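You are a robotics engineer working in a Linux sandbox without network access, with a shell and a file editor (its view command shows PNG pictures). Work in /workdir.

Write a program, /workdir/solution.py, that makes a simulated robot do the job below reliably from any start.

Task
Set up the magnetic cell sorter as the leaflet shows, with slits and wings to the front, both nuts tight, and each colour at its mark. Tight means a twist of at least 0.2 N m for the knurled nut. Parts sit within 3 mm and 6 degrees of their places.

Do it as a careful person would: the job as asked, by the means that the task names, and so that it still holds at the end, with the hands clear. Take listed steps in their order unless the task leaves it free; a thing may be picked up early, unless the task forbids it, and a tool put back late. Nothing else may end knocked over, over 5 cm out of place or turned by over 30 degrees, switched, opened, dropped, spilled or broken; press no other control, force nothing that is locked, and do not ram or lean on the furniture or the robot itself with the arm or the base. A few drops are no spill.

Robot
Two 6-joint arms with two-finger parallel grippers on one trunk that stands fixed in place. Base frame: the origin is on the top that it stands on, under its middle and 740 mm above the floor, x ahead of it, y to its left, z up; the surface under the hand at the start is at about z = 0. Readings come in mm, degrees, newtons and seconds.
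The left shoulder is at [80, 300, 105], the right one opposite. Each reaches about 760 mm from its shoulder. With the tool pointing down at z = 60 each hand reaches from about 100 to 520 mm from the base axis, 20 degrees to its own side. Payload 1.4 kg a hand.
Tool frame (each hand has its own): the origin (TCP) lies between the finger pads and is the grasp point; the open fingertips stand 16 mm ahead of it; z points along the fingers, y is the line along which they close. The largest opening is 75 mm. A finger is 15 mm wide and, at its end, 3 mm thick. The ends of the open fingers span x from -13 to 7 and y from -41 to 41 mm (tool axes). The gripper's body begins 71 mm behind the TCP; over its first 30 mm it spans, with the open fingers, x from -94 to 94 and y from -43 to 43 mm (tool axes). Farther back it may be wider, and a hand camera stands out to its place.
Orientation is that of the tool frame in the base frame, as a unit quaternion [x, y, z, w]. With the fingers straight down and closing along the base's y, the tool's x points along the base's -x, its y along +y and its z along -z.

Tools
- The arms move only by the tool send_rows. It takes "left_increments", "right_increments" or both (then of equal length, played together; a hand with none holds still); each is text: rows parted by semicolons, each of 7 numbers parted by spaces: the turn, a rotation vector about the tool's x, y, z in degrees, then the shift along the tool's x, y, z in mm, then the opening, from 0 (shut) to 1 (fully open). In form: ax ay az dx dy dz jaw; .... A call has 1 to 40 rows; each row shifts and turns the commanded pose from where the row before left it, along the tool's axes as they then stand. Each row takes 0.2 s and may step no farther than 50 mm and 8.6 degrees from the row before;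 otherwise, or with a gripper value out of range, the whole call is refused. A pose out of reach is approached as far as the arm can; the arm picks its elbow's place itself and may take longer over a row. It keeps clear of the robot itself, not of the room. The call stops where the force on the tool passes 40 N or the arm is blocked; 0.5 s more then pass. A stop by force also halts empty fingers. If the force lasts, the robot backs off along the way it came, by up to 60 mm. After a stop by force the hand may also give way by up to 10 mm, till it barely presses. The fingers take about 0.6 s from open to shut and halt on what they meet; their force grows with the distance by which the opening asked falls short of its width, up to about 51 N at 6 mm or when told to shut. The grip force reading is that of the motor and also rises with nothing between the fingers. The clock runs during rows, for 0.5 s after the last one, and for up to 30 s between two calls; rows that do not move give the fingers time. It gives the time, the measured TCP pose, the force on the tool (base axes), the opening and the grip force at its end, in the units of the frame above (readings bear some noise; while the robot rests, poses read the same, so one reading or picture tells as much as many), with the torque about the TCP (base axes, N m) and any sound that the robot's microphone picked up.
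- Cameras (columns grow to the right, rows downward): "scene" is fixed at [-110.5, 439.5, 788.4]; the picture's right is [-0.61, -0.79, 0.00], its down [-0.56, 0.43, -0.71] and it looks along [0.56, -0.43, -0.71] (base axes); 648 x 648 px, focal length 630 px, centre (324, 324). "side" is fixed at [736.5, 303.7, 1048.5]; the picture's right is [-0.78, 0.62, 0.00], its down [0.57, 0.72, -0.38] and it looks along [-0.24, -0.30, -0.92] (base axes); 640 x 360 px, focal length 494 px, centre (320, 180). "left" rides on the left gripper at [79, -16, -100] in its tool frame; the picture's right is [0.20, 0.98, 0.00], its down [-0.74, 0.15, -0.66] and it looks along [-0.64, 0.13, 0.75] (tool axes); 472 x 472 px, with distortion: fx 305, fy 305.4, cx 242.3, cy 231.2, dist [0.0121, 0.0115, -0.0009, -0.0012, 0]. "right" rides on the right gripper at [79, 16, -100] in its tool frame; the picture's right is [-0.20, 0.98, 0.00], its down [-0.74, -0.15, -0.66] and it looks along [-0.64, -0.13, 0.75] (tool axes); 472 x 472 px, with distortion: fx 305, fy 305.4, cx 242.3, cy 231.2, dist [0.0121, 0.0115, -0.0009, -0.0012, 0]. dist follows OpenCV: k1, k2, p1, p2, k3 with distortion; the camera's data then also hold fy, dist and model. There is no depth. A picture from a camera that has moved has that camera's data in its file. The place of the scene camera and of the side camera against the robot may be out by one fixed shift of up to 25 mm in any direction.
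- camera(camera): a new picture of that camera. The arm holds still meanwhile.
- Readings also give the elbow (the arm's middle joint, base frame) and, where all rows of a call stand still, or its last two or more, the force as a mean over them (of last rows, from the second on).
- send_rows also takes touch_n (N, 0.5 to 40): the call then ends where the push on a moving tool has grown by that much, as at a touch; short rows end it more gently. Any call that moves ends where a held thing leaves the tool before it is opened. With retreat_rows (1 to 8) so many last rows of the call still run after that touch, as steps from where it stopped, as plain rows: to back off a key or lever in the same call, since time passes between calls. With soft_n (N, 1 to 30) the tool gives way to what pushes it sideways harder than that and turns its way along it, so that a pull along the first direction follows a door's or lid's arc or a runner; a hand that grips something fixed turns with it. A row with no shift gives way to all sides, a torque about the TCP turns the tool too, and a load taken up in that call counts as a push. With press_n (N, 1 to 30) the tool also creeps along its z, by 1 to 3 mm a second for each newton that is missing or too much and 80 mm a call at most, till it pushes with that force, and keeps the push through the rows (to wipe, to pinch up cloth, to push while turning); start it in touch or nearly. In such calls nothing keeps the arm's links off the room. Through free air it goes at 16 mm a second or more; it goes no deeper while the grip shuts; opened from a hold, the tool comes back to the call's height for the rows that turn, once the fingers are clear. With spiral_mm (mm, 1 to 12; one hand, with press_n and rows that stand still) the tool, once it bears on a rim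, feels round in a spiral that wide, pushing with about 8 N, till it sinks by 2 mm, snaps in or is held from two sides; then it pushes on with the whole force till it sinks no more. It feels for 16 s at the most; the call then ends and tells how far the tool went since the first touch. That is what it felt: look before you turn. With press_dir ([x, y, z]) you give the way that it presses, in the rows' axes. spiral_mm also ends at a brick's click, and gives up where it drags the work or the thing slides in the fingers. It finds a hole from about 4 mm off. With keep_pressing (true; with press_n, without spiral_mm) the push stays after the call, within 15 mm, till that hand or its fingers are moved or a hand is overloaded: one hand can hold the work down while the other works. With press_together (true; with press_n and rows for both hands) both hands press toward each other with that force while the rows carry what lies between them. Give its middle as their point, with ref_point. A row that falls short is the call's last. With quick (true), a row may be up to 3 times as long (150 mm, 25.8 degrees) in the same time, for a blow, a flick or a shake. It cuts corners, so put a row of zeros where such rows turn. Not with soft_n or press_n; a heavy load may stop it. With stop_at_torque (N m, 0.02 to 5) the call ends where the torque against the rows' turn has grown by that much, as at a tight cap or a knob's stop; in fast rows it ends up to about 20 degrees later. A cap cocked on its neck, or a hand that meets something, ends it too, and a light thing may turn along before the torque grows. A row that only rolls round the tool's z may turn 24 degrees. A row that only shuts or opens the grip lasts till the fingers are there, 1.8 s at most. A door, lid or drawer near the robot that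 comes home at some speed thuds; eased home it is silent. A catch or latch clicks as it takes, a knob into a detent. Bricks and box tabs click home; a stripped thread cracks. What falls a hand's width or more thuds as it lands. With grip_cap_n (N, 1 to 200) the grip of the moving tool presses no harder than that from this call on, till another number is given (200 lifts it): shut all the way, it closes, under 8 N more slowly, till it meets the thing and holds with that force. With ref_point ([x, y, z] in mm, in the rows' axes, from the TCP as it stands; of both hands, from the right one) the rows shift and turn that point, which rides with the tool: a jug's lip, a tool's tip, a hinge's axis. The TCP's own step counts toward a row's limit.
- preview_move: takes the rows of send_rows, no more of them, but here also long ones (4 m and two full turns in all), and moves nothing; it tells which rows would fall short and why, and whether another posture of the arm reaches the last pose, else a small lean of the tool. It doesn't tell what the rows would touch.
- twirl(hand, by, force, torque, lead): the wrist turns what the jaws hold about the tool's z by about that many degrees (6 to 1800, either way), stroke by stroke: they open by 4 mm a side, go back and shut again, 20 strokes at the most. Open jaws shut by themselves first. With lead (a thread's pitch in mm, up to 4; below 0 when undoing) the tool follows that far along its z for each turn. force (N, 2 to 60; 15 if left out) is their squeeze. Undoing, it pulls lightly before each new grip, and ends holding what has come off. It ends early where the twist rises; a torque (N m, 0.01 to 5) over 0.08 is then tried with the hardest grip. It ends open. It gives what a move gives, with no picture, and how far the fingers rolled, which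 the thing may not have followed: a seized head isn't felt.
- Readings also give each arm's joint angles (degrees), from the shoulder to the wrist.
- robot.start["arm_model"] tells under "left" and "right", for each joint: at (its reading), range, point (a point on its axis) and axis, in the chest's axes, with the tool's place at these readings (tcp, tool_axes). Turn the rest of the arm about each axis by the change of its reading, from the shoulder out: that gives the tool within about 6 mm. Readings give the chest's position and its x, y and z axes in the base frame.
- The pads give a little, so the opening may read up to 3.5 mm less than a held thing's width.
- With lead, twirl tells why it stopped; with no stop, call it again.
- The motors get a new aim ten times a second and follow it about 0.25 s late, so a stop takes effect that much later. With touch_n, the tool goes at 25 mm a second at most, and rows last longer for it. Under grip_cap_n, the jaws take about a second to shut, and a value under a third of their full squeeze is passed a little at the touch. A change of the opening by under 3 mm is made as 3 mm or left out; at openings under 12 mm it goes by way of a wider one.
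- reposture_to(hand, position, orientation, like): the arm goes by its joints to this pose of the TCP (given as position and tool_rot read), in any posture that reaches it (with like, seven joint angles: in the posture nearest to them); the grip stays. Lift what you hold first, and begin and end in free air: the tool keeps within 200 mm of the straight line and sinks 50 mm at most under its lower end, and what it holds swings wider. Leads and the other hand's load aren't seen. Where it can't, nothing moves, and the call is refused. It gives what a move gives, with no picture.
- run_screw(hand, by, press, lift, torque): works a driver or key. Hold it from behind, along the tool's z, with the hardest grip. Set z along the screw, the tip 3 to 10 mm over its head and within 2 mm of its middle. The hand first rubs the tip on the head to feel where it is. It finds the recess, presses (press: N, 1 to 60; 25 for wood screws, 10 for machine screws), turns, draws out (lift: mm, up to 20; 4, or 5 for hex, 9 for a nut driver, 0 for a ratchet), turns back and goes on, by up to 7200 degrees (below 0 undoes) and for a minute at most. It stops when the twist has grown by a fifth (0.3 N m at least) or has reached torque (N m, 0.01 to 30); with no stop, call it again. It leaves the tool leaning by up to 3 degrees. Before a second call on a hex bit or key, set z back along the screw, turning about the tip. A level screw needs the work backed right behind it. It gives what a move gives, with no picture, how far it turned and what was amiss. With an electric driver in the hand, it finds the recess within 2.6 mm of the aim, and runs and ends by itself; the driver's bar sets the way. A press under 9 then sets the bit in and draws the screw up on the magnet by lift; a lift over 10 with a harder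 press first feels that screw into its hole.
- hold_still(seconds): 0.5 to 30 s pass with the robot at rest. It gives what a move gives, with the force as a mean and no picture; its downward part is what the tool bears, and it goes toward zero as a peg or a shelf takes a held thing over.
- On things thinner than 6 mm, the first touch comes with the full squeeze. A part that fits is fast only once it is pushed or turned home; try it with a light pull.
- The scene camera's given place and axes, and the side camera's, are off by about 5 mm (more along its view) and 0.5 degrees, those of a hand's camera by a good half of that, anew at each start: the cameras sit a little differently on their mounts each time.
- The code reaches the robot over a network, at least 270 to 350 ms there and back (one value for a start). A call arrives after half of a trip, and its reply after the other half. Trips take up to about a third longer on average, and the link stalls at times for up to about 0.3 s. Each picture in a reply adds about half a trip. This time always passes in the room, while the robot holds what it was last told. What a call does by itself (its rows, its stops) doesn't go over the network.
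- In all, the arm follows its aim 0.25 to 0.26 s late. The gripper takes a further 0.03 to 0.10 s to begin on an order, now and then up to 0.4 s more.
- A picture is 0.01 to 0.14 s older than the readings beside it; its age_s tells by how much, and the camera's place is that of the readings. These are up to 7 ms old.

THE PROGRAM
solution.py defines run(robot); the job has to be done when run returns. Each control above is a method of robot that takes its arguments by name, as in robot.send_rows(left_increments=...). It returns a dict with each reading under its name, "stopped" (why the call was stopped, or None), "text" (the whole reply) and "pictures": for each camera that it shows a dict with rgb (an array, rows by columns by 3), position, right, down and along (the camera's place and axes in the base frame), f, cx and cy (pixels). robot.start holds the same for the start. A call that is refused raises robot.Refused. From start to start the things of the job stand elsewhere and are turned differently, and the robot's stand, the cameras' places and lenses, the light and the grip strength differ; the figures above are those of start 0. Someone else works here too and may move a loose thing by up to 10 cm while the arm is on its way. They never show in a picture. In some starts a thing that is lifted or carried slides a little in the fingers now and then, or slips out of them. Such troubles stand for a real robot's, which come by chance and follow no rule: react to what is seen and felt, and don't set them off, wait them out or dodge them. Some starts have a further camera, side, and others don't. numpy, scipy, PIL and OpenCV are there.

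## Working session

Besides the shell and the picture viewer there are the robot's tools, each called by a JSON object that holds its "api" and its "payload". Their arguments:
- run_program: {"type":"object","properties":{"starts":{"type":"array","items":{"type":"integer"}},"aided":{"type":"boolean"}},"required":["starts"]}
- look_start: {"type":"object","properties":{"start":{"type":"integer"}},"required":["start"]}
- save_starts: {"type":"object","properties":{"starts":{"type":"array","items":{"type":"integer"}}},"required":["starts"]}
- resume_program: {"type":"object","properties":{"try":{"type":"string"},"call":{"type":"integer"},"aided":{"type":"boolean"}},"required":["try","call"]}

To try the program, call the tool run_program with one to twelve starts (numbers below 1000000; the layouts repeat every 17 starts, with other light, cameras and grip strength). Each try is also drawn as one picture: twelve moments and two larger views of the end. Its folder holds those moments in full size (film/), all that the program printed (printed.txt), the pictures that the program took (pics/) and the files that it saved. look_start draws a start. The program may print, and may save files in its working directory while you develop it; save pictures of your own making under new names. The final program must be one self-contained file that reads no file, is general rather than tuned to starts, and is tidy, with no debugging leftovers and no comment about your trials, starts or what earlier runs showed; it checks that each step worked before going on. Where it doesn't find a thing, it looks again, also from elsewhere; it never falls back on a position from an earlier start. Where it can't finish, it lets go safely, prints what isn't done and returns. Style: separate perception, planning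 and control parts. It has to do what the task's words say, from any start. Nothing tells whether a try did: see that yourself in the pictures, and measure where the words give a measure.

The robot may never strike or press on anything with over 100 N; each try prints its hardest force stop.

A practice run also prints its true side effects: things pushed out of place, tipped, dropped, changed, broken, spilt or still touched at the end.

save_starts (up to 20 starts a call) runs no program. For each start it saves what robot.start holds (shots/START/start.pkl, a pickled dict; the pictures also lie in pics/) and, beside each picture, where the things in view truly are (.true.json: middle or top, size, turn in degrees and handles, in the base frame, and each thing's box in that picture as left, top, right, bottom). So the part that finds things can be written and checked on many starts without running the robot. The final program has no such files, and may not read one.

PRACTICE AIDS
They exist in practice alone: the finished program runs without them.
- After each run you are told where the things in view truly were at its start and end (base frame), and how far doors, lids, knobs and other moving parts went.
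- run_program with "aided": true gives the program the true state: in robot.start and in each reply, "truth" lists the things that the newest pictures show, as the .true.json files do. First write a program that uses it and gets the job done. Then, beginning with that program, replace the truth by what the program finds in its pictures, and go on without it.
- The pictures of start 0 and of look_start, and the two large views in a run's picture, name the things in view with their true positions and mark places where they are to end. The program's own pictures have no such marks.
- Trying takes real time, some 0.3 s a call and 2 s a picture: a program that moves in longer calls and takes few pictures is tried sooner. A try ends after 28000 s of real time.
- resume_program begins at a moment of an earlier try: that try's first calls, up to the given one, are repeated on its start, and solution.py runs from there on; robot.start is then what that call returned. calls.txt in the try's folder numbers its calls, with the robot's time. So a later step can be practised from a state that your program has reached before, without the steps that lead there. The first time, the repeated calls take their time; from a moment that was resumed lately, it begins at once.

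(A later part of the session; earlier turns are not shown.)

```bash
cd /workdir; cat src/h_grips.py src/i_rake.py src/m_drive.py
```

```text
# ------------------------------------------------------------ planning: grips

class Handling(NamedTuple):
    """How a kind of part is held and fitted."""
    width: float        # between the fingers
    force: float        # squeeze, N
    mass: float         # kg
    heights: tuple      # of the grip points on its upright axis
    depth: float        # how far it goes down once it has met its seat's mouth
    across: float       # how well it must be aimed, in mm and degrees
    turn: float


HANDLING = {
    "rack": Handling(38.0, 200.0, 0.05, (24.0, 31.0), FRAME_TOP - BASE_TOP, 0.8, 0.7),
    "bar": Handling(36.0, 200.0, 0.28, (16.0,), POST_TOP - POST_SHOULDER, 0.6, 0.45),
    "nut": Handling(26.0, 200.0, 0.05, (10.0,), POST_TOP - NUT_START, 0.6, 1.0),
    "tube": Handling(12.0, 20.0, 0.0, (58.0,), RACK_TOP - TUBE_SEAT, 0.6, 1.0),
    "column": Handling(16.0, 20.0, 0.0, (68.0,), COLUMN_NECK, 0.8, 1.2),
    "strainer": Handling(22.0, 14.0, 0.0, (19.0,), STRAINER_NECK, 0.7, 1.2),
}
FINGER_END = np.array([(5.8, 0, 15.3), (-7.5, 0, 15.3)])
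TILTS = np.array([-42, -36, -28, -20, -10, 0, 8, 15, 20, 25, 30, 35, 40, 44, 47.0])


def seat_on_stand(kind, index=0):
    """Where a part belongs, in the stand's frame."""
    x, top = slot_x(index), POST_SHOULDER + BAR_TOP
    return pose(p={"rack": (0, SEAT_Y, BASE_TOP), "tube": (x, SEAT_Y, BASE_TOP + TUBE_SEAT),
                   "bar": (0, POST_Y - BAR_HOLE_Y, POST_SHOULDER), "nut": ((2 * index - 1) * POST_X, POST_Y, NUT_START),
                   "column": (x, SEAT_Y, top - COLUMN_NECK),
                   "strainer": (x, SEAT_Y, top - COLUMN_NECK + COLUMN_TOP - STRAINER_NECK)}[kind])


def rise_for(kind):
    """How high over its seat a part is brought before it goes straight down."""
    return HANDLING[kind].depth + 12.0


def lift_for(thing):
    """How far a part must go straight up to be free."""
    holder = thing.parent
    if holder is None:
        return 30.0
    mouth = apply(holder.pose(), holder.shape.corners)[:, 2].max()
    return float(np.clip(mouth - thing.pose()[2, 3] + 10.0, 30.0, HANDLING[thing.kind].depth + 25.0))


def symmetries(kind):
    """Turns of a part about its upright axis that leave it as it is."""
    return pose(axis_rot(2, np.arange(0, 360, {"rack": 180, "bar": 360, "column": 360}.get(kind, 15))))


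def backed(T, distance):
    """Tool poses drawn back from a grip, upward and along the fingers."""
    return shifted(T, distance * unit(UP - T[..., :3, 2]))


class Grips(NamedTuple):
    """Ways to hold a part: tool poses in its frame, each with a cost."""
    poses: np.ndarray
    cost: np.ndarray

    def cheapest(self, extra, count):
        cost = self.cost + extra
        keep = np.argsort(cost)[:min(count, np.isfinite(cost).sum())]
        return Grips(self.poses[keep], cost[keep]), keep


def grips_for(thing, T, along=(0, -20, 20, -40, 40, -53, 53, -66, 66), tilts=TILTS):
    """The grips with level jaws for a part that rests at a pose; long parts are held at these distances `along`."""
    handling = HANDLING[thing.kind]
    axis = T[:3, 2] if thing.small else T[:3, 0]
    points = [(x, 0, h) for x in ((0,) if thing.small else along) for h in handling.heights]
    if abs(axis[2]) > 0.7:
        headings = yaw_of(T) + (np.arange(0, 360, 15) if thing.kind == "column" else np.zeros(1))
    else:
        headings = np.degrees(np.arctan2(axis[1], axis[0])) + np.array([0.0, 180.0])
    point, heading, tilt = (a.ravel() for a in np.meshgrid(np.arange(len(points)), headings, tilts))
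    local, R = np.array(points, float)[point], tool_rot(heading, tilt)
    tools = pose(R, apply(T, local) - 5.0 * R[:, :, 2])
    lowest = carry(tools, FINGER_END)[..., 2].min(1)
    tools = shifted(tools, -R[:, :, 2] * (np.maximum(T[2, 3] * (axis[2] > 0.7) + 2.5 - lowest, 0) / -R[:, 2, 2])[:, None])
    cost = ((tilt - 15.0) / 40.0) ** 2 + (local[:, 0] / 25.0) ** 2 * (2 * handling.mass + 0.05)
    return Grips(inv(T) @ tools, cost + 0.05 * np.abs(local[:, 2] - handling.heights[0]))


def rate(arm, kind, T, grips, rise, room=None, taking=False, turning=True):
    """For each grip, the least cost over a part's symmetries at a pose T, and which symmetry gives it."""
    handling = HANDLING[kind]
    tools = (T[..., None, :, :] @ symmetries(kind)[:None if turning else 1])[..., None, :, :, :] @ grips.poses[:, None]
    between = [] if room is None else [backed(tools, Planner.HOVER) if taking else shifted(tools, (0, 0, rise / 2))]
    q, slack = arm.kin.inverse(inv(arm.foot) @ np.stack([tools, *between, shifted(tools, (0, 0, rise))]))
    slack = slack.min(0) - 20.0 * np.abs(tools[..., 2, 1]) - 14.0 * handling.mass
    cost = 4.0 / np.maximum(slack - 2.0, 1e-3) + ((q[0, ..., 4] - 90) / 60) ** 2 + (q[0, ..., 5] / 130) ** 2
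    fit = (slack > 3.5) & (np.abs(tools[..., 2, 1]) < 0.2)
    cost[~fit] = np.inf
    if room is not None and fit.any():
        gap = room.clearance(arm.hand, q[:, fit], handling.width + (20 if taking else 9), floor=6.0, alone=True).min(0)
        cost[fit] += np.where(gap > 1.9, 8.0 / np.maximum(gap, 1.0), np.inf)
    return cost.min(-1), cost.argmin(-1)


class Move(NamedTuple):
    """One pick and put: the hand, the tool's pose in the part's frame, and where the part goes."""
    cost: float
    hand: str
    grip: np.ndarray
    goal: np.ndarray
    final: bool


class Planner:
    """Chooses hand and grip to take a part to its seat, by way of the table if one grip does not do.

    `reserved` are (shape, pose) pairs where nothing may be laid down; `later` is the room when the seat is due.
    """

    HOVER, LIFT, DETOUR = 55.0, 30.0, 1.0

    def __init__(self, world, thing, without=(), reserved=(), later=None):
        self.world, self.thing, self.kind = world, thing, thing.kind
        self.now, self.table = Room(world, without), Room(world, [thing, *without], reserved)
        self.later, self.turns = later or self.table, symmetries(thing.kind)

    def takes(self, T, lift, room):
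        """For each hand the grips that can take the part from T, and the symmetries that go with them."""
        grips, found = grips_for(self.thing, T), {}
        for hand, arm in self.world.arms.items():
            cost, turn = rate(arm, self.kind, T, grips, lift, room, True)
            some, keep = grips.cheapest(cost, len(cost))
            if len(keep):
                found[hand] = some, self.turns[turn[keep]]
        return found

    @cached_property
    def first_takes(self):
        return self.takes(self.thing.pose(), lift_for(self.thing), self.now)

    def direct(self, takes, goal, final):
        moves = []
        for hand, (grips, turns) in takes.items():
            rise, room = (rise_for(self.kind), self.later) if final else (self.LIFT, self.table)
            put, turn = rate(self.world.arms[hand], self.kind, goal, grips, rise, room)
            cost = grips.cost + (2.0 if final else 1.0) * put
            k = cost.argmin()
            moves.append(Move(cost[k], hand, turns[k] @ grips.poses[k], goal @ self.turns[turn[k]] @ inv(turns[k]), final))
        return min((m for m in moves if np.isfinite(m.cost)), key=lambda m: m.cost, default=None)

    def postures(self):
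        """How the part can rest on the table, each with the turns that make a difference."""
        found, T = [], self.thing.pose()
        if self.kind not in ("tube", "column"):
            found.append((np.eye(4), np.arange(0, {"bar": 360, "rack": 180}.get(self.kind, 1), 20)))
        if self.thing.small and T[2, 2] < 0.7:
            middle = apply(T, self.thing.shape.ball()[0])
            found.append((shifted(T, -middle * (1, 1, 0)), np.arange(0, 360, 30)))
        return found

    def free_places(self, posture, yaws):
        """Poses of the part on the bare table, well clear of everything else."""
        spots = np.mgrid[80:620:40, -620:620:40, 0:1].reshape(3, -1).T
        places = (pose(axis_rot(2, yaws)[:, None], spots[self.world.inland(spots) > 0]) @ posture).reshape(-1, 4, 4)
        points = carry(places, self.thing.shape.skin(20.0)) * (1, 1, 0)
        return places[(self.world.inland(points).min(1) > 0) & (self.table.gaps(points) > 13.0)]

    def detour(self, goal):
        """The best move to a place on the table from which the part can go on to its seat; its cost is for both."""
        options, rise = [], rise_for(self.kind)
        for posture, yaws in self.postures():
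            places, grips = self.free_places(posture, yaws), grips_for(self.thing, posture)
            first = second = np.full(len(places), np.inf)
            for hand, (some, _) in self.first_takes.items():
                some = Grips(some.poses[:40], some.cost[:40])
                first = np.minimum(first, (rate(self.world.arms[hand], self.kind, places, some, self.LIFT)[0] + some.cost).min(-1))
            for arm in self.world.arms.values():
                some = grips.cheapest(2.0 * rate(arm, self.kind, goal, grips, rise, self.later)[0], 20)[0]
                if len(some.cost):
                    second = np.minimum(second, (rate(arm, self.kind, places, some, self.LIFT)[0] + some.cost).min(-1))
            crowded = 40.0 / self.table.gaps(carry(places, self.thing.shape.skin(20.0)) * (1, 1, 0), levels=slice(None))
            options += [(cost, extra, T) for cost, extra, T in zip(first + second + crowded, crowded, places) if np.isfinite(cost)]
        options.sort(key=lambda option: option[0])
        moves = []
        for _, crowded, place in options[:12] + options[12::len(options) // 30 + 1]:
            move = self.direct(self.first_takes, place, False)
            rest = move and self.direct(self.takes(place, self.LIFT, self.later), goal, True)
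            moves += [move._replace(cost=move.cost + rest.cost + crowded)] if rest else []
            if len(moves) == 5:
                break
        return min(moves, key=lambda m: m.cost, default=None)

    def best(self, goal):
        """The next move toward the seat, or None."""
        move = self.direct(self.first_takes, goal, True)
        if self.first_takes and (move is None or move.cost > 13.0):
            first = self.detour(goal)
            if first is not None and (move is None or first.cost + self.DETOUR < move.cost):
                return first
        return move


# --------------------------------------- planning: sliding things on the table

def towed(place, turn, point, step, gyration):
    """Where a thing slides to when a point of it, about which it can swivel, is moved by a short step."""
    lever = point * turn
    after = turn * np.exp(1j * np.imag(np.conj(lever) * step) / (gyration ** 2 + np.abs(point) ** 2))
    return place + lever + step - point * after, after


class Pull(NamedTuple):
    """A pull along the table: the tool's poses, and the poses of the part that they bring along."""
    cost: float
    hand: str
    gripped: bool
    tools: np.ndarray
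    track: np.ndarray


class Raker:
    """Plans to draw a part nearer that lies too far off to be lifted: by its end, or with a fingertip on its top."""

    TIP = np.array([(x, y, 15.3) for x in (5.8, -7.5) for y in (-3.0, 3.0)])
    STANCES = np.array(list(product(np.arange(-45, 46, 7.5), (36, 42, 47, 52, 56, 59, 62, 64, 66, 68, 70),
                                    np.arange(-105, 106, 15))), float)
    STEP, STEPS, HOVER = 20.0, 10, 22.0

    def __init__(self, world, thing, room=None):
        self.world, self.thing, self.room = world, thing, room or Room(world, [thing])
        self.T = thing.pose()
        self.skin = apply(self.T, thing.shape.skin(10.0))
        self.top, self.middle = self.skin[:, 2].max(), planar(apply(self.T, thing.shape.ball()[0]))

    def gap(self, hand, tools, width):
        """The free room round the arm at poses of the tool; negative where they are out of reach."""
        arm = self.world.arms[hand]
        q, room = arm.kin.inverse(inv(arm.foot) @ tools)
        gap = np.full(room.shape, -1.0)
        if (room > 1.0).any():
            gap[room > 1.0] = self.room.clearance(hand, q[room > 1.0], width, floor=7.0, alone=True)
        return gap

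    def touches(self, hand, spot):
        """(cost, tool pose, point of contact) for the shut fingers laid over the part's far edge at a spot."""
        arm = self.world.arms[hand]
        outward = np.exp(1j * np.angle(spot - arm.root()))
        swerve, tilt, roll = self.STANCES[::1 if self.thing.small else 7].T
        R = tool_rot(np.angle(outward, deg=True) + swerve, tilt) @ axis_rot(2, roll)
        corners = carry(pose(R), self.TIP)
        weight = np.exp(corners[..., 2:].min(1, keepdims=True) - corners[..., 2:])
        tip = (weight * corners).sum(1) / weight.sum(1)
        along = np.arange(0.0, 250.0, 2.0)
        edge = along[self.thing.shape.distance(apply(inv(self.T), spatial(spot + along * outward, 0.7 * self.top))) < 1.0].max(initial=0)
        along = np.arange(edge + 5.0, -3.0, -3.0)[:12]
        tools = pose(R[:, None], spatial(spot + along * outward, self.top) - tip[:, None])
        reach = arm.kin.inverse(inv(arm.foot) @ tools)[1] > 1.5
        fit, farthest = np.flatnonzero(reach.any(1)), reach.argmax(1)
        tools, along = tools[fit, farthest[fit]], along[farthest[fit]]
        gap = np.minimum(self.gap(hand, tools, 0.0), self.gap(hand, shifted(tools, (0, 0, self.HOVER)), 0.0))
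        cost = (0.25 * np.minimum(edge + 5.0 - along, 16.0) + 0.04 * tilt[fit] + (swerve[fit] / 30.0) ** 2
                + np.abs(np.sin(np.radians(2 * roll[fit]))))
        return [(cost[k] + 25.0 / gap[k], tools[k], spot + min(along[k], edge) * outward) for k in np.flatnonzero(gap > 4.0)]

    def grips(self, hand):
        """(cost, tool pose, None) for grips on a long part."""
        reach = self.thing.shape.corners[:, 0].max() - 12.0
        grips = grips_for(self.thing, self.T, reach * np.array([-1, -0.8, 0.8, 1]))
        cost, turn = rate(self.world.arms[hand], self.thing.kind, self.T, grips, 5.0, self.room, True)
        tools = self.T @ symmetries(self.thing.kind)[turn] @ grips.poses
        return [(0.3 * cost[k], tools[k], None) for k in np.flatnonzero(np.isfinite(cost))]

    def worth(self, poses):
        """How hard it is to grip the part at each of these poses."""
        grips, middle = grips_for(self.thing, self.T), planar(carry(poses, self.thing.shape.ball()[0][None])[:, 0])
        return np.min([np.minimum((rate(arm, self.thing.kind, poses, grips, Planner.LIFT)[0] + grips.cost).min(-1), 14.0)
                       + 0.06 * np.maximum(np.abs(middle - arm.root()) - 590.0, 0) for arm in self.world.arms.values()], 0)

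    def pull(self, hand, cost, tool, contact, swerve):
        way = self.STEP * np.exp(1j * (np.angle(self.world.arms[hand].root() - planar(tool[:3, 3])) + np.radians(swerve)))
        tools = pose(tool[:3, :3], tool[:3, 3] + spatial(way * np.arange(self.STEPS)))
        states, shape = [(self.middle, 1.0 + 0j)], self.thing.shape
        point = 0.0 if contact is None or self.thing.small else contact - self.middle
        for _ in tools[1:]:
            states.append(towed(*states[-1], point, way, 0.6 * shape.ball()[1]))
        moves = lying_at(*np.array(states).T) @ pose(p=-spatial(self.middle))
        swept = self.room.gaps(carry(moves, self.skin * (1, 1, 0)))
        gap = np.minimum.accumulate(self.gap(hand, tools, 0.0 if contact is not None else HANDLING[self.thing.kind].width + 20))
        count = int(np.cumprod((gap > 3.0) & (swept >= min(swept[0], 8.0))).sum())
        if count < 3:
            return None
        costs = self.worth(moves[2:count] @ self.T) + 0.15 * np.arange(2, count) + 15.0 / gap[2:count]
        count = costs.argmin() + 3
        return Pull(cost + costs.min() + (swerve / 25.0) ** 2, hand, contact is None, tools[:count], moves[:count] @ self.T)

    def holds(self):
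        """(hand, cost, tool pose, point of contact) for the best few ways to get hold of the part."""
        half = 0.0 if self.thing.small else self.thing.shape.corners[:, 0].max() - 14.0
        spots = self.middle + planar(self.T[:3, 0]) * np.unique(half * np.linspace(-1, 1, 5))
        found = []
        for hand in HANDS:
            for some in [self.touches(hand, spot) for spot in spots] + ([] if self.thing.small else [self.grips(hand)]):
                found += [(hand, *hold) for hold in sorted(some, key=lambda hold: hold[0])[:(12 if self.thing.small else 4):3]]
        return found

    def best(self):
        """The best pull, or None."""
        pulls = [self.pull(*hold, swerve) for hold in self.holds() for swerve in (0.0, -22.0, 22.0)]
        return min((pull for pull in pulls if pull), key=lambda pull: pull.cost, default=None)


# ------------------------------------------------------------------ control

class Trouble(Exception):
    """A step did not go as planned."""


class Driver:
    """Moves the arms to true poses, against their friction, and keeps the world model in step."""

    BAND = np.array([0.25, 0.65, 0.55, 0.52, 0.48, 0.4])
    JERK = np.array([0.12, 0.17, 0.24, 0.18, 0.18, 0.18])
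    STIFFNESS = np.radians([80.0, 80.0, 80.0, 5.0, 5.0, 5.0])
    SUBSETS = (np.arange(1, 64)[:, None] >> np.arange(6) & 1).astype(bool)
    FAST, SLOW, CREEP = 42.0, 12.0, 4.0

    def __init__(self, robot, world):
        self.robot, self.world, self.reply = robot, world, robot.start
        self.aim = {hand: read_pose(robot.start, hand) for hand in HANDS}
        self.lost = {hand: False for hand in HANDS}
        self.opening = {hand: robot.start[hand + "_gripper_width"] for hand in HANDS}
        self.sag = {hand: np.zeros(6) for hand in HANDS}
        self.force = {hand: (np.zeros(3), np.zeros(3)) for hand in HANDS}

    def lead(self, hand, q):
        """How far the aim must lead the joints for the hand to exert its force at its point of the tool."""
        force, point = self.force[hand]
        at, along, T = self.world.arms[hand].kin.axes(q)
        return self.sag[hand] + np.cross(along, apply(T, point) - at) @ force / 1000.0 / self.STIFFNESS

    def lag(self, hand):
        """How far the joints stand from where the aim should have brought them."""
        arm = self.world.arms[hand]
        return arm.kin.inverse(self.aim[hand])[0] - arm.q - self.lead(hand, arm.q)

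    def joints(self, hand, T):
        """The true joint angles for a true pose of the tool."""
        arm = self.world.arms[hand]
        return arm.kin.inverse(inv(arm.foot) @ T)[0]

    def note(self, reply, hand=None, path=()):
        self.reply = reply
        for name, arm in self.world.arms.items():
            q = arm.kin.inverse(read_pose(reply, name))[0]
            arm.moved(q, arm.side_after((list(path[:-2]) if name == hand else []) + [q]))
            arm.width = reply[name + "_gripper_width"]

    def picture(self, camera):
        return self.world.view(camera, self.robot.camera(camera=camera)["pictures"][camera])

    def send(self, hand, aims, path=(), **options):
        """Send commanded poses as rows; gives None, or why the call ended early."""
        rows, before = [], self.aim[hand]
        for aim in aims:
            step = untwist(inv(before) @ aim)
            parts = int(max(np.linalg.norm(step[:3]) / 49.0, np.linalg.norm(step[3:]) / 8.5)) + 1
            for k in range(parts):
                to = blend(before, aim, 1.0 / (parts - k))
                step, before = untwist(inv(before) @ to), to
                rows.append(" ".join("%.3f" % v for v in (*step[3:], *step[:3], min(self.opening[hand] / 75.0, 1.0))))
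        for first in range(0, len(rows), 40):
            reply = self.robot.send_rows(**{hand + "_increments": ";".join(rows[first:first + 40])}, **options)
            why = reply["stopped"] or ("out of reach" if "out of reach" in reply["text"] else None)
            if why:
                self.note(reply)
                self.aim[hand], self.lost[hand] = read_pose(reply, hand), True
                return why
        self.note(reply, hand, path)
        self.aim[hand] = before
        return None

    def resync(self, hand):
        """Make the commanded pose known again, with the hand in free air."""
        T = read_pose(self.reply, hand)
        self.note(self.robot.reposture_to(hand=hand, position=T[:3, 3].tolist(),
                                          orientation=Rot.from_matrix(T[:3, :3]).as_quat().tolist()))
        self.aim[hand], self.lost[hand] = T, False

    def follow(self, hand, corners, pace=FAST, **options):
        """Go through true joint angles, easing in and out; `pace` is the longest row in mm."""
        arm = self.world.arms[hand]
        corners = np.vstack([arm.true_joints(), corners])
        fine = np.vstack([np.linspace(a, b, 12, endpoint=False) for a, b in zip(corners, corners[1:])] + [corners[-1]])
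        T = arm.kin.forward(fine)
        turns = np.degrees(np.linalg.norm(np.diff(T[:, :3, :3], axis=0), axis=(1, 2))) / np.sqrt(2)
        run = np.append(0, np.cumsum(np.maximum(np.linalg.norm(np.diff(T[:, :3, 3], axis=0), axis=1), 5.5 * turns) + 1e-6))
        count = int(run[-1] / pace + 2.4)
        speed = np.minimum(1.0, 0.3 + 0.35 * np.minimum(np.arange(count), np.arange(count)[::-1]))
        marks = run[-1] * np.cumsum(speed) / speed.sum()
        path = [arm.reading_for(q) for q in np.stack([np.interp(marks, run, column) for column in fine.T], 1)]
        aims, side, before = [], np.zeros(6), arm.q
        for q in path:
            side, before = np.clip(side + (q - before) / 0.2, -1, 1), q
            aims.append(q + self.BAND * side + self.lead(hand, q))
        aims.insert(0, arm.q + 0.7 * self.BAND * np.clip((path[0] - arm.q) / 0.2, -1, 1) + self.lead(hand, arm.q))
        why = self.send(hand, arm.kin.forward(np.array(aims)), path, **options)
        self.short = path[-1] - arm.q
        return why

    def line(self, hand, poses, pace=SLOW, **options):
        """Go along straight lines through true poses of the tool."""
        poses = [self.world.arms[hand].pose()] + list(poses)
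        steps = [blend(A, B, s) for A, B in zip(poses, poses[1:])
                 for s in np.linspace(0, 1, 2 + int(np.abs(untwist(inv(A) @ B) * (1, 1, 1, 4, 4, 4)).max() / 10))[1:]]
        return self.follow(hand, self.joints(hand, np.array(steps)), pace, **options)

    def learn_sag(self, hand):
        """After a move through free air, what is left of the way shows a steady pull on the joints."""
        self.sag[hand] += 0.3 * np.clip(self.short, -1.0, 1.0) + self.short - np.clip(self.short, -0.8, 0.8)

    def miss(self, hand, T, point=(0.0, 0.0, 0.0)):
        """The shift of a point of the tool and the turn, in base axes, that remain to reach a pose."""
        now = self.world.arms[hand].pose()
        return np.concatenate([apply(T, point) - apply(now, point), rotvec(T[:3, :3] @ now[:3, :3].T)])

    def settle(self, hand, T, point=(0.0, 0.0, 0.0), across=1.0, height=1.5, turn=1.2, tries=6):
        """Nudge as few joints as will do until a point of the tool is within these bounds of its place."""
        arm, scale = self.world.arms[hand], 1.0 / np.array([across, across, height, turn, turn, turn])
        urge = np.zeros(6)
        for attempt in range(tries + 1):
            miss = self.miss(hand, T, point) * scale
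            if max(np.hypot(*miss[:2]), abs(miss[2]), np.linalg.norm(miss[3:])) < 1:
                return True
            if attempt == tries:
                return False
            at, along, now = arm.kin.axes(arm.true_joints())
            J = np.vstack([np.radians(np.cross(along, apply(now, point) - at)).T, along.T]) * scale[:, None]
            best = (np.inf, None)
            for chosen in self.SUBSETS:
                step = np.zeros(6)
                step[chosen] = np.linalg.solve(J[:, chosen].T @ J[:, chosen] + 0.05 * np.eye(chosen.sum()), J[:, chosen].T @ miss)
                cost = ((miss - J @ step) ** 2).sum() + ((J * self.JERK)[:, chosen] ** 2).sum()
                best = min(best, (cost, step), key=lambda r: r[0])
            way, before = np.sign(best[1]), arm.q
            step = best[1] - arm.terms[3] * (way - arm.side) * np.abs(way)
            urge = np.where(urge * way > 0, urge, 0.0)
            if self.send(hand, [arm.kin.forward(before + step + way * self.BAND + urge + self.lead(hand, before))]):
                return False
            urge += np.where(np.abs(arm.q - before) < 0.07, 0.14 * way, -urge)
            self.sag[hand] += 0.2 * np.clip(before + step - arm.q, -2, 2) * (np.abs(arm.q - before) >= 0.07)

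    def relax(self, hand):
        """Take the aim back to where the hand is, so that it presses on nothing."""
        arm = self.world.arms[hand]
        return self.send(hand, [arm.kin.forward(arm.q + self.lead(hand, arm.q))])

    def jaws(self, hand, opening, force=None):
        """Open or shut the fingers; gives their opening afterwards."""
        self.opening[hand] = opening
        options = {} if force is None else {"grip_cap_n": force}
        self.send(hand, [self.aim[hand]], **options)
        return self.world.arms[hand].width
```

```bash
cd /workdir; cat src/j_stand.py dev/kit.py
```

```text
# ------------------------------------------- planning: a good place for the stand

ORDER = ("rack", "tube", "bar", "nut", "column", "strainer")
SEATS = {"rack": 1, "tube": 4, "bar": 1, "nut": 2, "column": 4, "strainer": 4}
POSTS = np.array([-POST_X, POST_X]) + 1j * POST_Y


def built(world, T, kind):
    """(shape, pose) of the stand at T and of all that sits on it before a kind of part is due."""
    shapes = {thing.kind: thing.shape for thing in world.things}
    return [(world.stand.shape, T)] + [(shapes[earlier], T @ seat_on_stand(earlier, i))
                                       for earlier in ORDER[:ORDER.index(kind)] for i in range(SEATS[earlier])]


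def turned_about(place, grip, headings):
    """Tool poses that hold an upright part at a place with a grip, for each heading of the fingers."""
    return pose(axis_rot(2, headings + 90.0 - np.angle(planar(grip[:3, 1]), deg=True)), place) @ grip


def longest_stroke(arm, place, grip, room=None, heights=(-7.0, 18.0)):
    """The headings at which the longest clockwise stroke on a nut begins and ends."""
    headings = np.angle(planar(place) - arm.root(), deg=True) + np.arange(112.0, -113.0, -4.0)
    tools = turned_about(place, grip, headings)
    q, slack = arm.kin.inverse(inv(arm.foot) @ np.stack([shifted(tools, (0, 0, z)) for z in heights]))
    ok = slack.min(0) > 6.0
    if room is not None and ok.any():
        ok[ok] = room.clearance(arm.hand, q[0, ok], 38.0, alone=True) > 2.0
    ends = np.flatnonzero(np.diff(np.concatenate([[0], ok, [0]]))).reshape(-1, 2)
    first, last = max(ends, key=lambda run: run[1] - run[0], default=(0, 1))
    return headings[first], headings[last - 1]


class Fitness:
    """How hard it is to fit all parts, for any pose of the stand. It is tabled by each seat's distance and turn."""

    RADII, TURNS, WORST = np.arange(180.0, 700.0, 20.0), np.arange(0.0, 361.0, 12.0), 80.0
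    SAMPLES = {"rack": ((0,), 1.0), "tube": ((0, 3), 1.0), "bar": ((0,), 2.0), "nut": ((0, 1), 1.0),
               "column": ((0, 3), 1.0), "strainer": ((0, 3), 1.0)}

    def __init__(self, world):
        self.world, self.tables = world, {}
        room = Room(world, [world.stand, world.rack, world.bar, *world.columns, *world.strainers])
        for hand, arm in world.arms.items():
            for kind in ORDER:
                thing = next(t for t in world.things if t.kind == kind)
                grips = self.between_posts(hand) if kind == "rack" else grips_for(thing, np.eye(4), (0, -40, 40), TILTS[TILTS >= 0])
                turns = self.TURNS if kind in ("rack", "bar", "column") else np.zeros(1)
                seats = shifted(lying_at(arm.root() + self.RADII[:, None], np.exp(1j * np.radians(turns))),
                                seat_on_stand(kind)[2, 3] * UP)
                if kind == "column":
                    taking = [rate(arm, kind, c.pose(), grips, lift_for(c), room, True)[0] for c in world.columns if c.known]
                    grips = grips.cheapest(np.minimum(taking or [0.0], 20.0).mean(0), 160)[0]
                if kind == "nut":
                    arcs = [max(np.subtract(*longest_stroke(arm, T[0, :3, 3], grip)) for grip in grips.poses) for T in seats]
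                    cost = 400.0 / (np.array(arcs)[:, None] + 1.0)
                else:
                    cost = (rate(arm, kind, seats, grips, rise_for(kind), turning=thing.small)[0] + grips.cost).min(-1)
                self.tables[hand, kind] = np.broadcast_to(np.minimum(cost, self.WORST), (len(self.RADII), len(self.TURNS)))

    def between_posts(self, hand):
        """The grips on the rack with which the hand fits between the stand's posts."""
        grips, (points, girth) = grips_for(self.world.rack, np.eye(4)), hand_points(hand, 47)
        tools = np.stack([shifted(seat_on_stand("rack") @ grips.poses, (0, 0, z)) for z in (0, rise_for("rack"))])
        gap = (self.world.stand.shape.distance(carry(tools, points)) - girth).min((0, 2))
        return grips.cheapest(np.where(gap > 4.0, 8.0 / np.maximum(gap, 4.0), np.inf), 90)[0]

    def __call__(self, place, turn):
        total = 0.0
        for kind, (indices, weight) in self.SAMPLES.items():
            for index in indices:
                seat, costs = place + turn * planar(seat_on_stand(kind, index)[:3, 3]), []
                for hand, arm in self.world.arms.items():
                    out = seat - arm.root()
                    at = [(np.abs(out) - self.RADII[0]) / 20.0, np.angle(turn / out, deg=True) % 360.0 / 12.0]
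                    costs.append(map_coordinates(self.tables[hand, kind], at, order=1, cval=self.WORST))
                total = total + weight * np.min(costs, 0)
        return total


class Tow(NamedTuple):
    """A pull on one post of the stand: the tool's poses, and the stand's poses that they bring along."""
    hand: str
    post: complex
    tools: np.ndarray
    track: np.ndarray


class Shift(NamedTuple):
    """The pulls that bring the stand to a pose, and the loose parts that must be moved first."""
    score: float
    tows: list
    goal: np.ndarray
    in_the_way: list


class StandPlanner:
    """Searches for up to three straight pulls on the stand's posts that bring it where the job can be done."""

    STEP, STEPS, GYRATION, MARGIN, RUIN = 20.0, 11, 90.0, 16.0, 120.0
    WAYS = np.exp(2j * np.pi * np.arange(16) / 16)
    RIM = np.concatenate([np.linspace(a, b, n, endpoint=False) for a, b, n in (
        (-117 - 57j, 117 - 57j, 9), (117 - 57j, 117 + 57j, 5), (117 + 57j, -117 + 57j, 9), (-117 + 57j, -117 - 57j, 5))])
    GRIPS = np.array([(62, 58), (72, 50), (85, 42), (98, 28)], float)
    WALLS = {"rack": 18.0, "tube": 48.0, "bar": 93.0, "nut": 142.0, "column": 175.0, "strainer": 205.0}
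    NODE = np.dtype([("place", complex), ("turn", complex), ("cost", float), ("touched", int), ("barred", int),
                     ("free", int), ("parent", int), ("post", complex), ("way", complex), ("steps", int)])

    def __init__(self, world, fitness, berths):
        """`berths` tells for a part how much more room than usual its way needs."""
        self.world, self.fitness, self.berths, T = world, fitness, berths, world.stand.pose()
        self.parts = [t for t in world.known() if t.kind in ORDER and not t.seated]
        self.loose = [t for t in self.parts if t.parent is None]
        self.room = Room(world, [world.stand, *self.loose])
        self.nodes = np.array([(planar(T[:3, 3]), planar(T[:3, 0]), 0, 0, 0, 0, -1, 0, 0, 0)], self.NODE)
        self.accesses = [self.access(part) for part in self.parts]
        self.prices = np.array([self.RUIN if part not in self.loose else 6.0 if part.kind == "strainer" else 4.0 for part in self.parts])
        self.note_barred(self.nodes)
        self.chart()
        self.grow()

    def access(self, part):
        """Spheres that cover the arm, for each of a few ways to take a part; None if there is no way at all."""
        ways, T = [], part.pose()
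        grips = grips_for(part, T)
        for arm in self.world.arms.values():
            cost, turn = rate(arm, part.kind, T, grips, lift_for(part), self.room, True)
            chosen = []
            for k in np.argsort(cost + grips.cost)[:(cost + grips.cost < 14.0).sum()]:
                tool = T @ symmetries(part.kind)[turn[k]] @ grips.poses[k]
                if len(chosen) < 3 and all(np.linalg.norm(apply(tool, (0, 0, -150)) - apply(B, (0, 0, -150))) > 50 for B in chosen):
                    chosen.append(tool)
            ways += [(arm, np.stack([tool, shifted(tool, (0, 0, 20))])) for tool in chosen]
        pull = None if ways or part not in self.loose else Raker(self.world, part, self.room).best()
        ways += [(self.world.arms[pull.hand], pull.tools[[0, -1]])] if pull else []
        return np.array([apply(arm.foot, arm.kin.spheres(arm.kin.inverse(inv(arm.foot) @ tools)[0])[0])
                         for arm, tools in ways]) if ways else None

    def note_barred(self, nodes):
        """Note for each pose of the stand, as bits, the parts that it keeps the arms from and those free so far."""
        nodes["barred"] = 0
        for i, (part, balls) in enumerate(zip(self.parts, self.accesses)):
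            if balls is not None:
                low = balls[..., 2].min((0, 1)) < 255.0
                z, radii = balls[..., low, 2], Kinematics.RADII[low]
                flat = planar(balls[..., low, :])
                near = np.flatnonzero(np.abs(nodes["place"][:, None] - flat.ravel()).min(1) < 200.0)
                at = (flat - nodes["place"][near, None, None, None]) / nodes["turn"][near, None, None, None]
                x, y = np.abs(at.real), at.imag
                gaps = [np.linalg.norm(np.maximum(np.broadcast_arrays(*sides), 0.0), axis=0) for sides in (
                    (x - 117, np.abs(y) - 57, z - 14), (x - 105, np.abs(y) - 18, z - self.WALLS[part.kind]),
                    (np.abs(x - POST_X) - 6, np.abs(y - POST_Y) - 6, z - POST_TOP))]
                nodes["barred"][near] |= (np.min(gaps, 0) < radii + self.berths.get(part, 0.0)).any((2, 3)).all(1) << i
        nodes["free"] |= ~nodes["barred"]

    def price(self, bits, free):
        """What it costs to get these parts out of the way."""
        bits, free = (a[:, None] >> np.arange(len(self.parts)) & 1 for a in (bits, free))
        return (bits * np.where(free, self.prices, self.RUIN)).sum(1)

    def cells(self, nodes):
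        return self.room.cell(spatial(nodes["place"][:, None] + nodes["turn"][:, None] * self.RIM))

    def chart(self):
        """Maps of where the stand's rim may be, and of the loose parts that it would touch there."""
        def apart(taken):
            return cv2.distanceTransform((~taken).astype(np.uint8), cv2.DIST_L2, 3) * Room.CELL

        def too_near(distance):
            return distance < min(self.MARGIN, distance[self.cells(self.nodes)].min() - 2.5)

        grid = spatial(planar(np.moveaxis(np.indices(Room.CELLS), 0, -1) * Room.CELL + Room.CORNER))
        self.open = ~too_near(apart(self.room.height > 0)) & ~too_near(self.world.inland(grid) + self.MARGIN + 8.0)
        self.touches = np.zeros(Room.CELLS, int)
        for i, part in enumerate(self.parts):
            if part in self.loose:
                taken = np.zeros(Room.CELLS, bool)
                taken[self.room.cell(apply(part.pose(), part.shape.skin(5.0)))] = True
                self.touches |= too_near(apart(taken) - 4.0) << i

    def grow(self):
        roots, first = np.array([arm.root() for arm in self.world.arms.values()]), 0
        for _ in range(3):
            parent, post, way = (a.ravel() for a in np.meshgrid(np.arange(first, len(self.nodes)), POSTS, self.WAYS))
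            front, first = self.nodes[parent], len(self.nodes)
            front["parent"], front["post"], front["way"], front["steps"] = parent, post, way, 0
            front["cost"] += 2.0
            reach, found = np.ones((len(front), 2), bool), [self.nodes[:0]]
            for _ in range(self.STEPS + 1):
                distance = np.abs((front["place"] + front["turn"] * front["post"])[:, None] - roots)
                reach &= (distance > 270.0) & (distance < 690.0)
                cells = self.cells(front)
                front["touched"] |= np.bitwise_or.reduce(self.touches[cells], 1)
                alive = reach.any(1) & self.open[cells].all(1)
                front, reach = front[alive], reach[alive]
                found.append(front[front["steps"] > 1])
                front["place"], front["turn"] = towed(front["place"], front["turn"], front["post"], self.STEP * front["way"], self.GYRATION)
                front["steps"] += 1
                front["cost"] += 0.1
            found = np.concatenate(found)
            found["cost"] += self.price(found["touched"] & ~self.nodes["touched"][found["parent"]], found["free"])
            nodes = np.concatenate([self.nodes, found])
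            cell = np.stack([nodes["place"].real / 25.0, nodes["place"].imag / 25.0, np.angle(nodes["turn"], deg=True) / 12.0])
            stuck = self.price(np.full(len(nodes), -1), self.nodes["free"][nodes["parent"].clip(0)]) // self.RUIN
            rank = np.argsort(nodes["cost"])
            keep = rank[np.unique((np.array([1e6, 1e3, 1.0]) @ cell.round() + 1e9 * stuck)[rank], return_index=True)[1]]
            found = nodes[keep[keep >= first]]
            self.note_barred(found)
            self.nodes = np.concatenate([self.nodes, found])

    def tow(self, node):
        """How a hand can make the pull that leads to a node, or None."""
        start = self.nodes[node["parent"]]
        states = [(start["place"], start["turn"])]
        for _ in range(node["steps"]):
            states.append(towed(*states[-1], node["post"], self.STEP * node["way"], self.GYRATION))
        place, turn = np.array(states).T
        track, post, best = lying_at(place, turn), place + turn * node["post"], (np.inf, None)
        grip, swerve, share = (a.reshape(-1, 1) for a in np.meshgrid(np.arange(4), np.arange(-60, 61, 15), (1.0, 0.5, 0.0)))
        some = np.linspace(0, len(post) - 1, 4).round().astype(int)
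        for hand, arm in self.world.arms.items():
            out, (z, tilt) = post - arm.root(), np.moveaxis(self.GRIPS[grip], -1, 0)
            slip = np.angle(turn / turn[0] * out[0] / out, deg=True)
            tools = pose(tool_rot(np.angle(out, deg=True) + swerve + share * slip, tilt), spatial(post, z))
            checked = np.concatenate([tools[:, some], tools[:, [0, -1]] @ pose(p=(0, 0, -55.0))], 1)
            q, slack = arm.kin.inverse(inv(arm.foot) @ checked)
            fit = np.flatnonzero(slack.min(1) > 6.0)
            if len(fit):
                balls = carry(inv(track[[*some, 0, -1]]) @ arm.foot, arm.kin.spheres(q[fit])[0])
                own = np.delete(self.world.stand.shape.distance(balls) - arm.kin.RADII, (16, 17, 18, 19), -1).min((1, 2))
                gap = np.minimum(self.room.clearance(hand, q[fit], 40.0, alone=True).min(1), own)
                cost = (np.where(gap > 8.0, 30.0 / np.maximum(gap, 8.0), np.inf) + 15.0 / slack[fit].min(1) + z[fit, 0] / 40.0
                        + (swerve[fit, 0] / 60.0) ** 2 + (1.0 - share[fit, 0]) * np.abs(slip[-1]) / 40.0)
                best = min(best, (cost.min(), Tow(hand, node["post"], tools[fit[cost.argmin()]], track)), key=lambda r: r[0])
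        return best[1]

    def workable(self, T):
        """Whether the hands have room at the outer seats of the stand at a pose."""
        for kinds, stage in ((("rack", "tube", "bar"), "rack"), (("nut", "column", "strainer"), "nut")):
            room = Room(self.world, [self.world.stand, *self.loose], built(self.world, T, stage))
            for part in {part.kind: part for part in self.parts if part.kind in kinds}.values():
                grips = grips_for(part, np.eye(4), tilts=TILTS[5::2] if part.small else TILTS)
                for index in Fitness.SAMPLES[part.kind][0]:
                    if not any(rate(arm, part.kind, T @ seat_on_stand(part.kind, index), grips, rise_for(part.kind), room)[0].min() < 9.0
                               for arm in self.world.arms.values()):
                        return False
        return True

    def best(self):
        """The best shift of the stand; it may be none."""
        nodes = self.nodes
        score = (nodes["cost"] + self.fitness(nodes["place"], nodes["turn"])
                 + self.price(nodes["barred"] & ~nodes["touched"], nodes["free"]))
        tows, cramped = {}, []
        for k in np.argsort(score)[:400]:
            chain, node = [k], nodes[k]
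            while nodes[chain[0]]["parent"] >= 0:
                chain.insert(0, nodes[chain[0]]["parent"])
            if any(abs(node["place"] - other["place"]) + 100.0 * abs(node["turn"] - other["turn"]) < 45.0 for other in cramped):
                continue
            for index in chain[1:]:
                if index not in tows:
                    tows[index] = self.tow(nodes[index])
                if tows[index] is None:
                    break
            else:
                goal = lying_at(node["place"], node["turn"])
                if len(cramped) > 12 or self.workable(goal):
                    bits = (node["touched"] | node["barred"]) & nodes[0]["free"]
                    return Shift(score[k], [tows[i] for i in chain[1:]], goal,
                                 [part for i, part in enumerate(self.parts) if bits >> i & 1 and part in self.loose])
                cramped.append(node)
        return Shift(np.inf, [], self.world.stand.pose(), [])
import pickle, os, time
np.set_printoptions(precision=2,suppress=True,linewidth=200)
def survey(robot):
    w=World(robot.start);d=Driver(robot,w);V=[w.view(n,p) for n,p in robot.start['pictures'].items()]
    for h in HANDS:
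        a=w.arms[h];q=a.true_joints();d.follow(h,[q+(0,-25,0,0,0,0),[q[0],-15,80,85,90,0]]);d.resync(h)
    V+=[d.picture(c) for c in w.cameras if c not in HANDS]
    for h in HANDS:
        a=w.arms[h];q0=a.q[0]
        P=[[0,-20,90,85,55,87],[20,20,50,85,51,87],[45,-5,77,83,51,87],[30,-15,80,85,90,0],[45,-5,77,83,129,-87],[80,-15,90,85,129,-87]]
        if q0<-30: P=[[-70,-5,77,83,51,87],[-40,-5,77,83,51,87]]+P
        for p in P:
            d.follow(h,[p]);d.learn_sag(h);V.append(d.picture(h))
        d.follow(h,[[q0,-15,80,85,90,0]])
    Finder(w).build(V)
    for h,a in w.arms.items():
        q=a.kin.inverse(read_pose(d.reply,h))[0];a.moved(q,a.side);a.width=75.
    return w,d
def save(d,name):
    r,rep=d.robot,d.reply;d.robot=None;d.reply={k:v for k,v in rep.items() if k!='pictures'}
    pickle.dump(d,open(name+'.pkl','wb'),) if 0 else open(name+'.pkl','wb').write(dumps(d));d.robot=r;print('saved',name,'t',rep['time_s'])
class P_(pickle.Pickler):
    def persistent_id(s,o): return o.__name__ if isinstance(o,type) and globals().get(o.__name__) is o else None
class U_(pickle.Unpickler):
    def persistent_load(s,n): return globals()[n]
def dumps(o):
    import io;b=io.BytesIO();P_(b).dump(o);return b.getvalue()
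def load(robot,f):
    d=U_(open('/workdir/runs/'+f+'.pkl','rb')).load();d.robot=robot;w=d.world
    if not hasattr(d,'force'): d.force={h:(np.zeros(3),np.zeros(3)) for h in HANDS}
    if not hasattr(w,'table'): w.table=np.vstack([[(x,y,0) for x in(20,100) for y in(-395,395)]]+[apply(t.pose(),t.shape.corners) for t in w.known()])
    return w,d
def go(d,h,T,cargo=None):
    w=d.world;a=w.arms[h];q=d.joints(h,T) if np.ndim(T)==2 else np.array(T,float)
    way=Router(Room(w),h,max(a.width,d.opening[h]),cargo).find(a.true_joints(),q)
    if way is None or a.kin.room(q)<0: raise Trouble('no way %s %s'%(q,Room(w).clearance(h,q,a.width,cargo)))
    why=d.follow(h,way);d.learn_sag(h)
    if why: print('STOP',why)
def look(d,h,things=None):
    w=d.world;v=d.picture(h);w.recall(v);w.sight_fingers(v);r=w.observe(v,things or w.things);return v,{t.name:x for t,x in r.items() if x is not None}
def st(d,h,tag=''):
    r=d.reply;print(tag,'t%.0f'%r['time_s'],d.world.arms[h].pose()[:3,3],'F',r[h+'_wrist_force'],'M',r[h+'_torque'],'w',r[h+'_gripper_width'],r[h+'_grip_force'],*[l for l in r['text'].split('\n') if not l.startswith(('left_','right_','chest','time','left joints','right joints'))])
def tool_of(thing,m): return thing.pose()@m.grip
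def grasped(w,h,thing):
    a=w.arms[h];thing.hand_to(a);L=thing.local
    H=HANDLING[thing.kind];P=apply(L,(0,0,H.heights[0])) if thing.small else None
    y=np.array([0,1.,0])
    if thing.small:
        z=unit(L[:3,2]*(1,0,1));R=from_rotvec(np.degrees(np.cross(L[:3,2],z)))@L[:3,:3];p=P*(1,0,1)-R@(0,0,H.heights[0])
    else:
        s=np.sign(L[1,1]);R=from_rotvec(np.degrees(np.cross(L[:3,1],s*y)))@L[:3,:3];c=apply(inv(L),(0,0,5.))*(1,0,1);p=apply(L,c)*(1,0,1)-R@c
    print(' grip shift',p-L[:3,3],rotvec(R@L[:3,:3].T))
    thing.put(a,pose(R,p),(0.9,0.3,0.9,0.4,1.5,0.4));a.load=H.mass
def pick(d,thing,goal,lift,rise,m=None):
    w=d.world;m=m or Planner(w,thing).best(lift,goal,rise);h=m.hand;H=HANDLING[thing.kind];a=w.arms[h]
    T=tool_of(thing,m);print(thing.name,h,'cost %.1f'%m.cost,'q',d.joints(h,T).round(),d.joints(h,m.goal@m.grip).round())
    park(d,HANDS[h=='left']);d.opening[h]=H.width+20;go(d,h,backed(T,55));r=look(d,h)[1];print(' seen',r.get(thing.name))
    if r.get(thing.name) is False:
        go(d,h,[a.q[0],-15,80,85,90,0]);V=[d.picture(c) for c in (h,'scene')];f=Finder(w)
        if thing.small: f.find_small([thing],V)
        else:
            thing.local=None
            for v in V: f.track_large(v)
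        print('refound',thing.pose()[:3,3]);return pick(d,thing,goal,lift,rise)
    T=tool_of(thing,m);d.line(h,[backed(T,15),T]);d.settle(h,T,tries=3);print(' miss',d.miss(h,T));d.jaws(h,0,H.force);d.jaws(h,0);st(d,h,' shut')
    grasped(w,h,thing);d.force[h]=(9.81*H.mass*UP,apply(thing.local,thing.shape.ball()[0]));d.relax(h);d.line(h,[shifted(a.pose(),(0,0,lift))]);st(d,h,' up');print(' short',d.short)
    L=thing.local.copy();v,r=look(d,h);print(' seen',r.get(thing.name),untwist(inv(L)@thing.local));return m
def cargo(thing): return apply(thing.local,thing.shape.skin(12.))
def hover(d,thing,m,goal,rise):
    w=d.world;h=m.hand;a=w.arms[h];rel=inv(w.stand.pose())@m.goal
    tool=lambda z:shifted(w.stand.pose()@rel,(0,0,z))@inv(thing.local)
    go(d,h,tool(rise),cargo(thing));d.settle(h,tool(rise),across=3,height=3,tries=2);L=thing.local.copy();v,r=look(d,h);print(' hover',r,untwist(inv(L)@thing.local))
    return tool,v
def release(d,thing,h,parent=None):
    w=d.world;a=w.arms[h];d.force[h]=(np.zeros(3),np.zeros(3));d.relax(h);thing.hand_to(parent);thing.loosen((1,1,2,1,1,1));d.jaws(h,HANDLING[thing.kind].width+10);a.load=0
    T=a.pose();opts=[backed(T,55),shifted(T,(0,0,50)),T@pose(p=(0,0,-55)),backed(T,35),shifted(T,(0,0,30))];R=Room(w,[thing]);Q=d.joints(h,np.array([[blend(T,o,s) for s in(.3,.6,1)] for o in opts]))
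    d.line(h,[opts[np.argmax(np.minimum(R.clearance(h,Q,a.width),3*a.kin.room(Q)).sum(1)-[0,1,2,8,8])]]);v,r=look(d,h);print(' after',r.get(thing.name),untwist(inv(w.stand.pose())@thing.pose()));return v
def show(w,v,name): cv2.imwrite(name+'.png',draw(w,v,2))
def draw(w,v,s=2):
    w.recall(v);p=v.picture;im=np.clip(p.rgb[...,::-1],0,255).astype(np.uint8);z=cv2.resize(im,None,fx=s,fy=s,interpolation=cv2.INTER_CUBIC);sc=w.screens(v)
    for t in w.known():
        A=inv(v.T)@t.pose();eye=inv(A)[:3,3];P=t.shape.outline(eye)[:,:3];X=apply(A,P)
        if not len(P): continue
        ok=w.clear(p,sc,X,t)&~t.shape.hides(eye,P,-.4)
        for u in p.project(X[ok]): cv2.circle(z,tuple(((u+.5)*s*16-8).astype(int)),12,(255,255,0) if t.kind!='column' else (255,0,255),-1,cv2.LINE_AA,4)
    return z

def tryin(d,h,t,tool,above,end,across=.6,turn=1.,tries=4,tip=(0,0,0),**kw):
    P=apply(t.local,tip)
    for k in range(tries):
        d.line(h,[tool(above)]);ok=d.settle(h,tool(above),P,across,1.2,turn,8);m0=d.miss(h,tool(above),P)
        z=max(end,above-8);d.line(h,[tool(z)],3.);m1=d.miss(h,tool(z),P);F=d.reply[h+'_wrist_force']
        print('  try',ok,m0[:3],'->',m1[:3],F)
        if m1[2]>-3:
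            d.line(h,[tool(end)],6.);m1=d.miss(h,tool(end),P);print('  end',m1,d.reply[h+'_wrist_force'],d.reply[h+'_torque'])
            if m1[2]>-4: return True

def park(d,h):
    q=np.array([0,-15,80,85,90,0.]);a=d.world.arms[h]
    if h=='right': q[0]=-40
    if np.abs(a.true_joints()-q).max()>3: go(d,h,q)
def lay(d,t,m):
    w=d.world;h=m.hand;tool=lambda z:shifted(m.goal,(0,0,z))@inv(t.local)
    go(d,h,tool(30),cargo(t));print(' short',d.short,d.sag[h]);d.line(h,[tool(5)]);d.settle(h,tool(5),across=3,tries=3);d.line(h,[tool(-2)],d.CREEP);print(' laid',d.miss(h,tool(0)));release(d,t,h)
def arc(d,h,at,z,cargo=None):
    w=d.world;a=w.arms[h];ang=np.arange(-180,540,3.);Q=d.joints(h,np.array([at(x,z) for x in ang]))
    ok=(a.kin.room(Q)>6)&(Room(w,w.nuts+[w.stand,w.bar]).clearance(h,Q,36)>3)
    best=(0,0,0);n=0
    for i,o in enumerate(ok):
        n=n+1 if o else 0
        if n>best[0]: best=(n,ang[i],ang[i-n+1])
    return best[1:]
```

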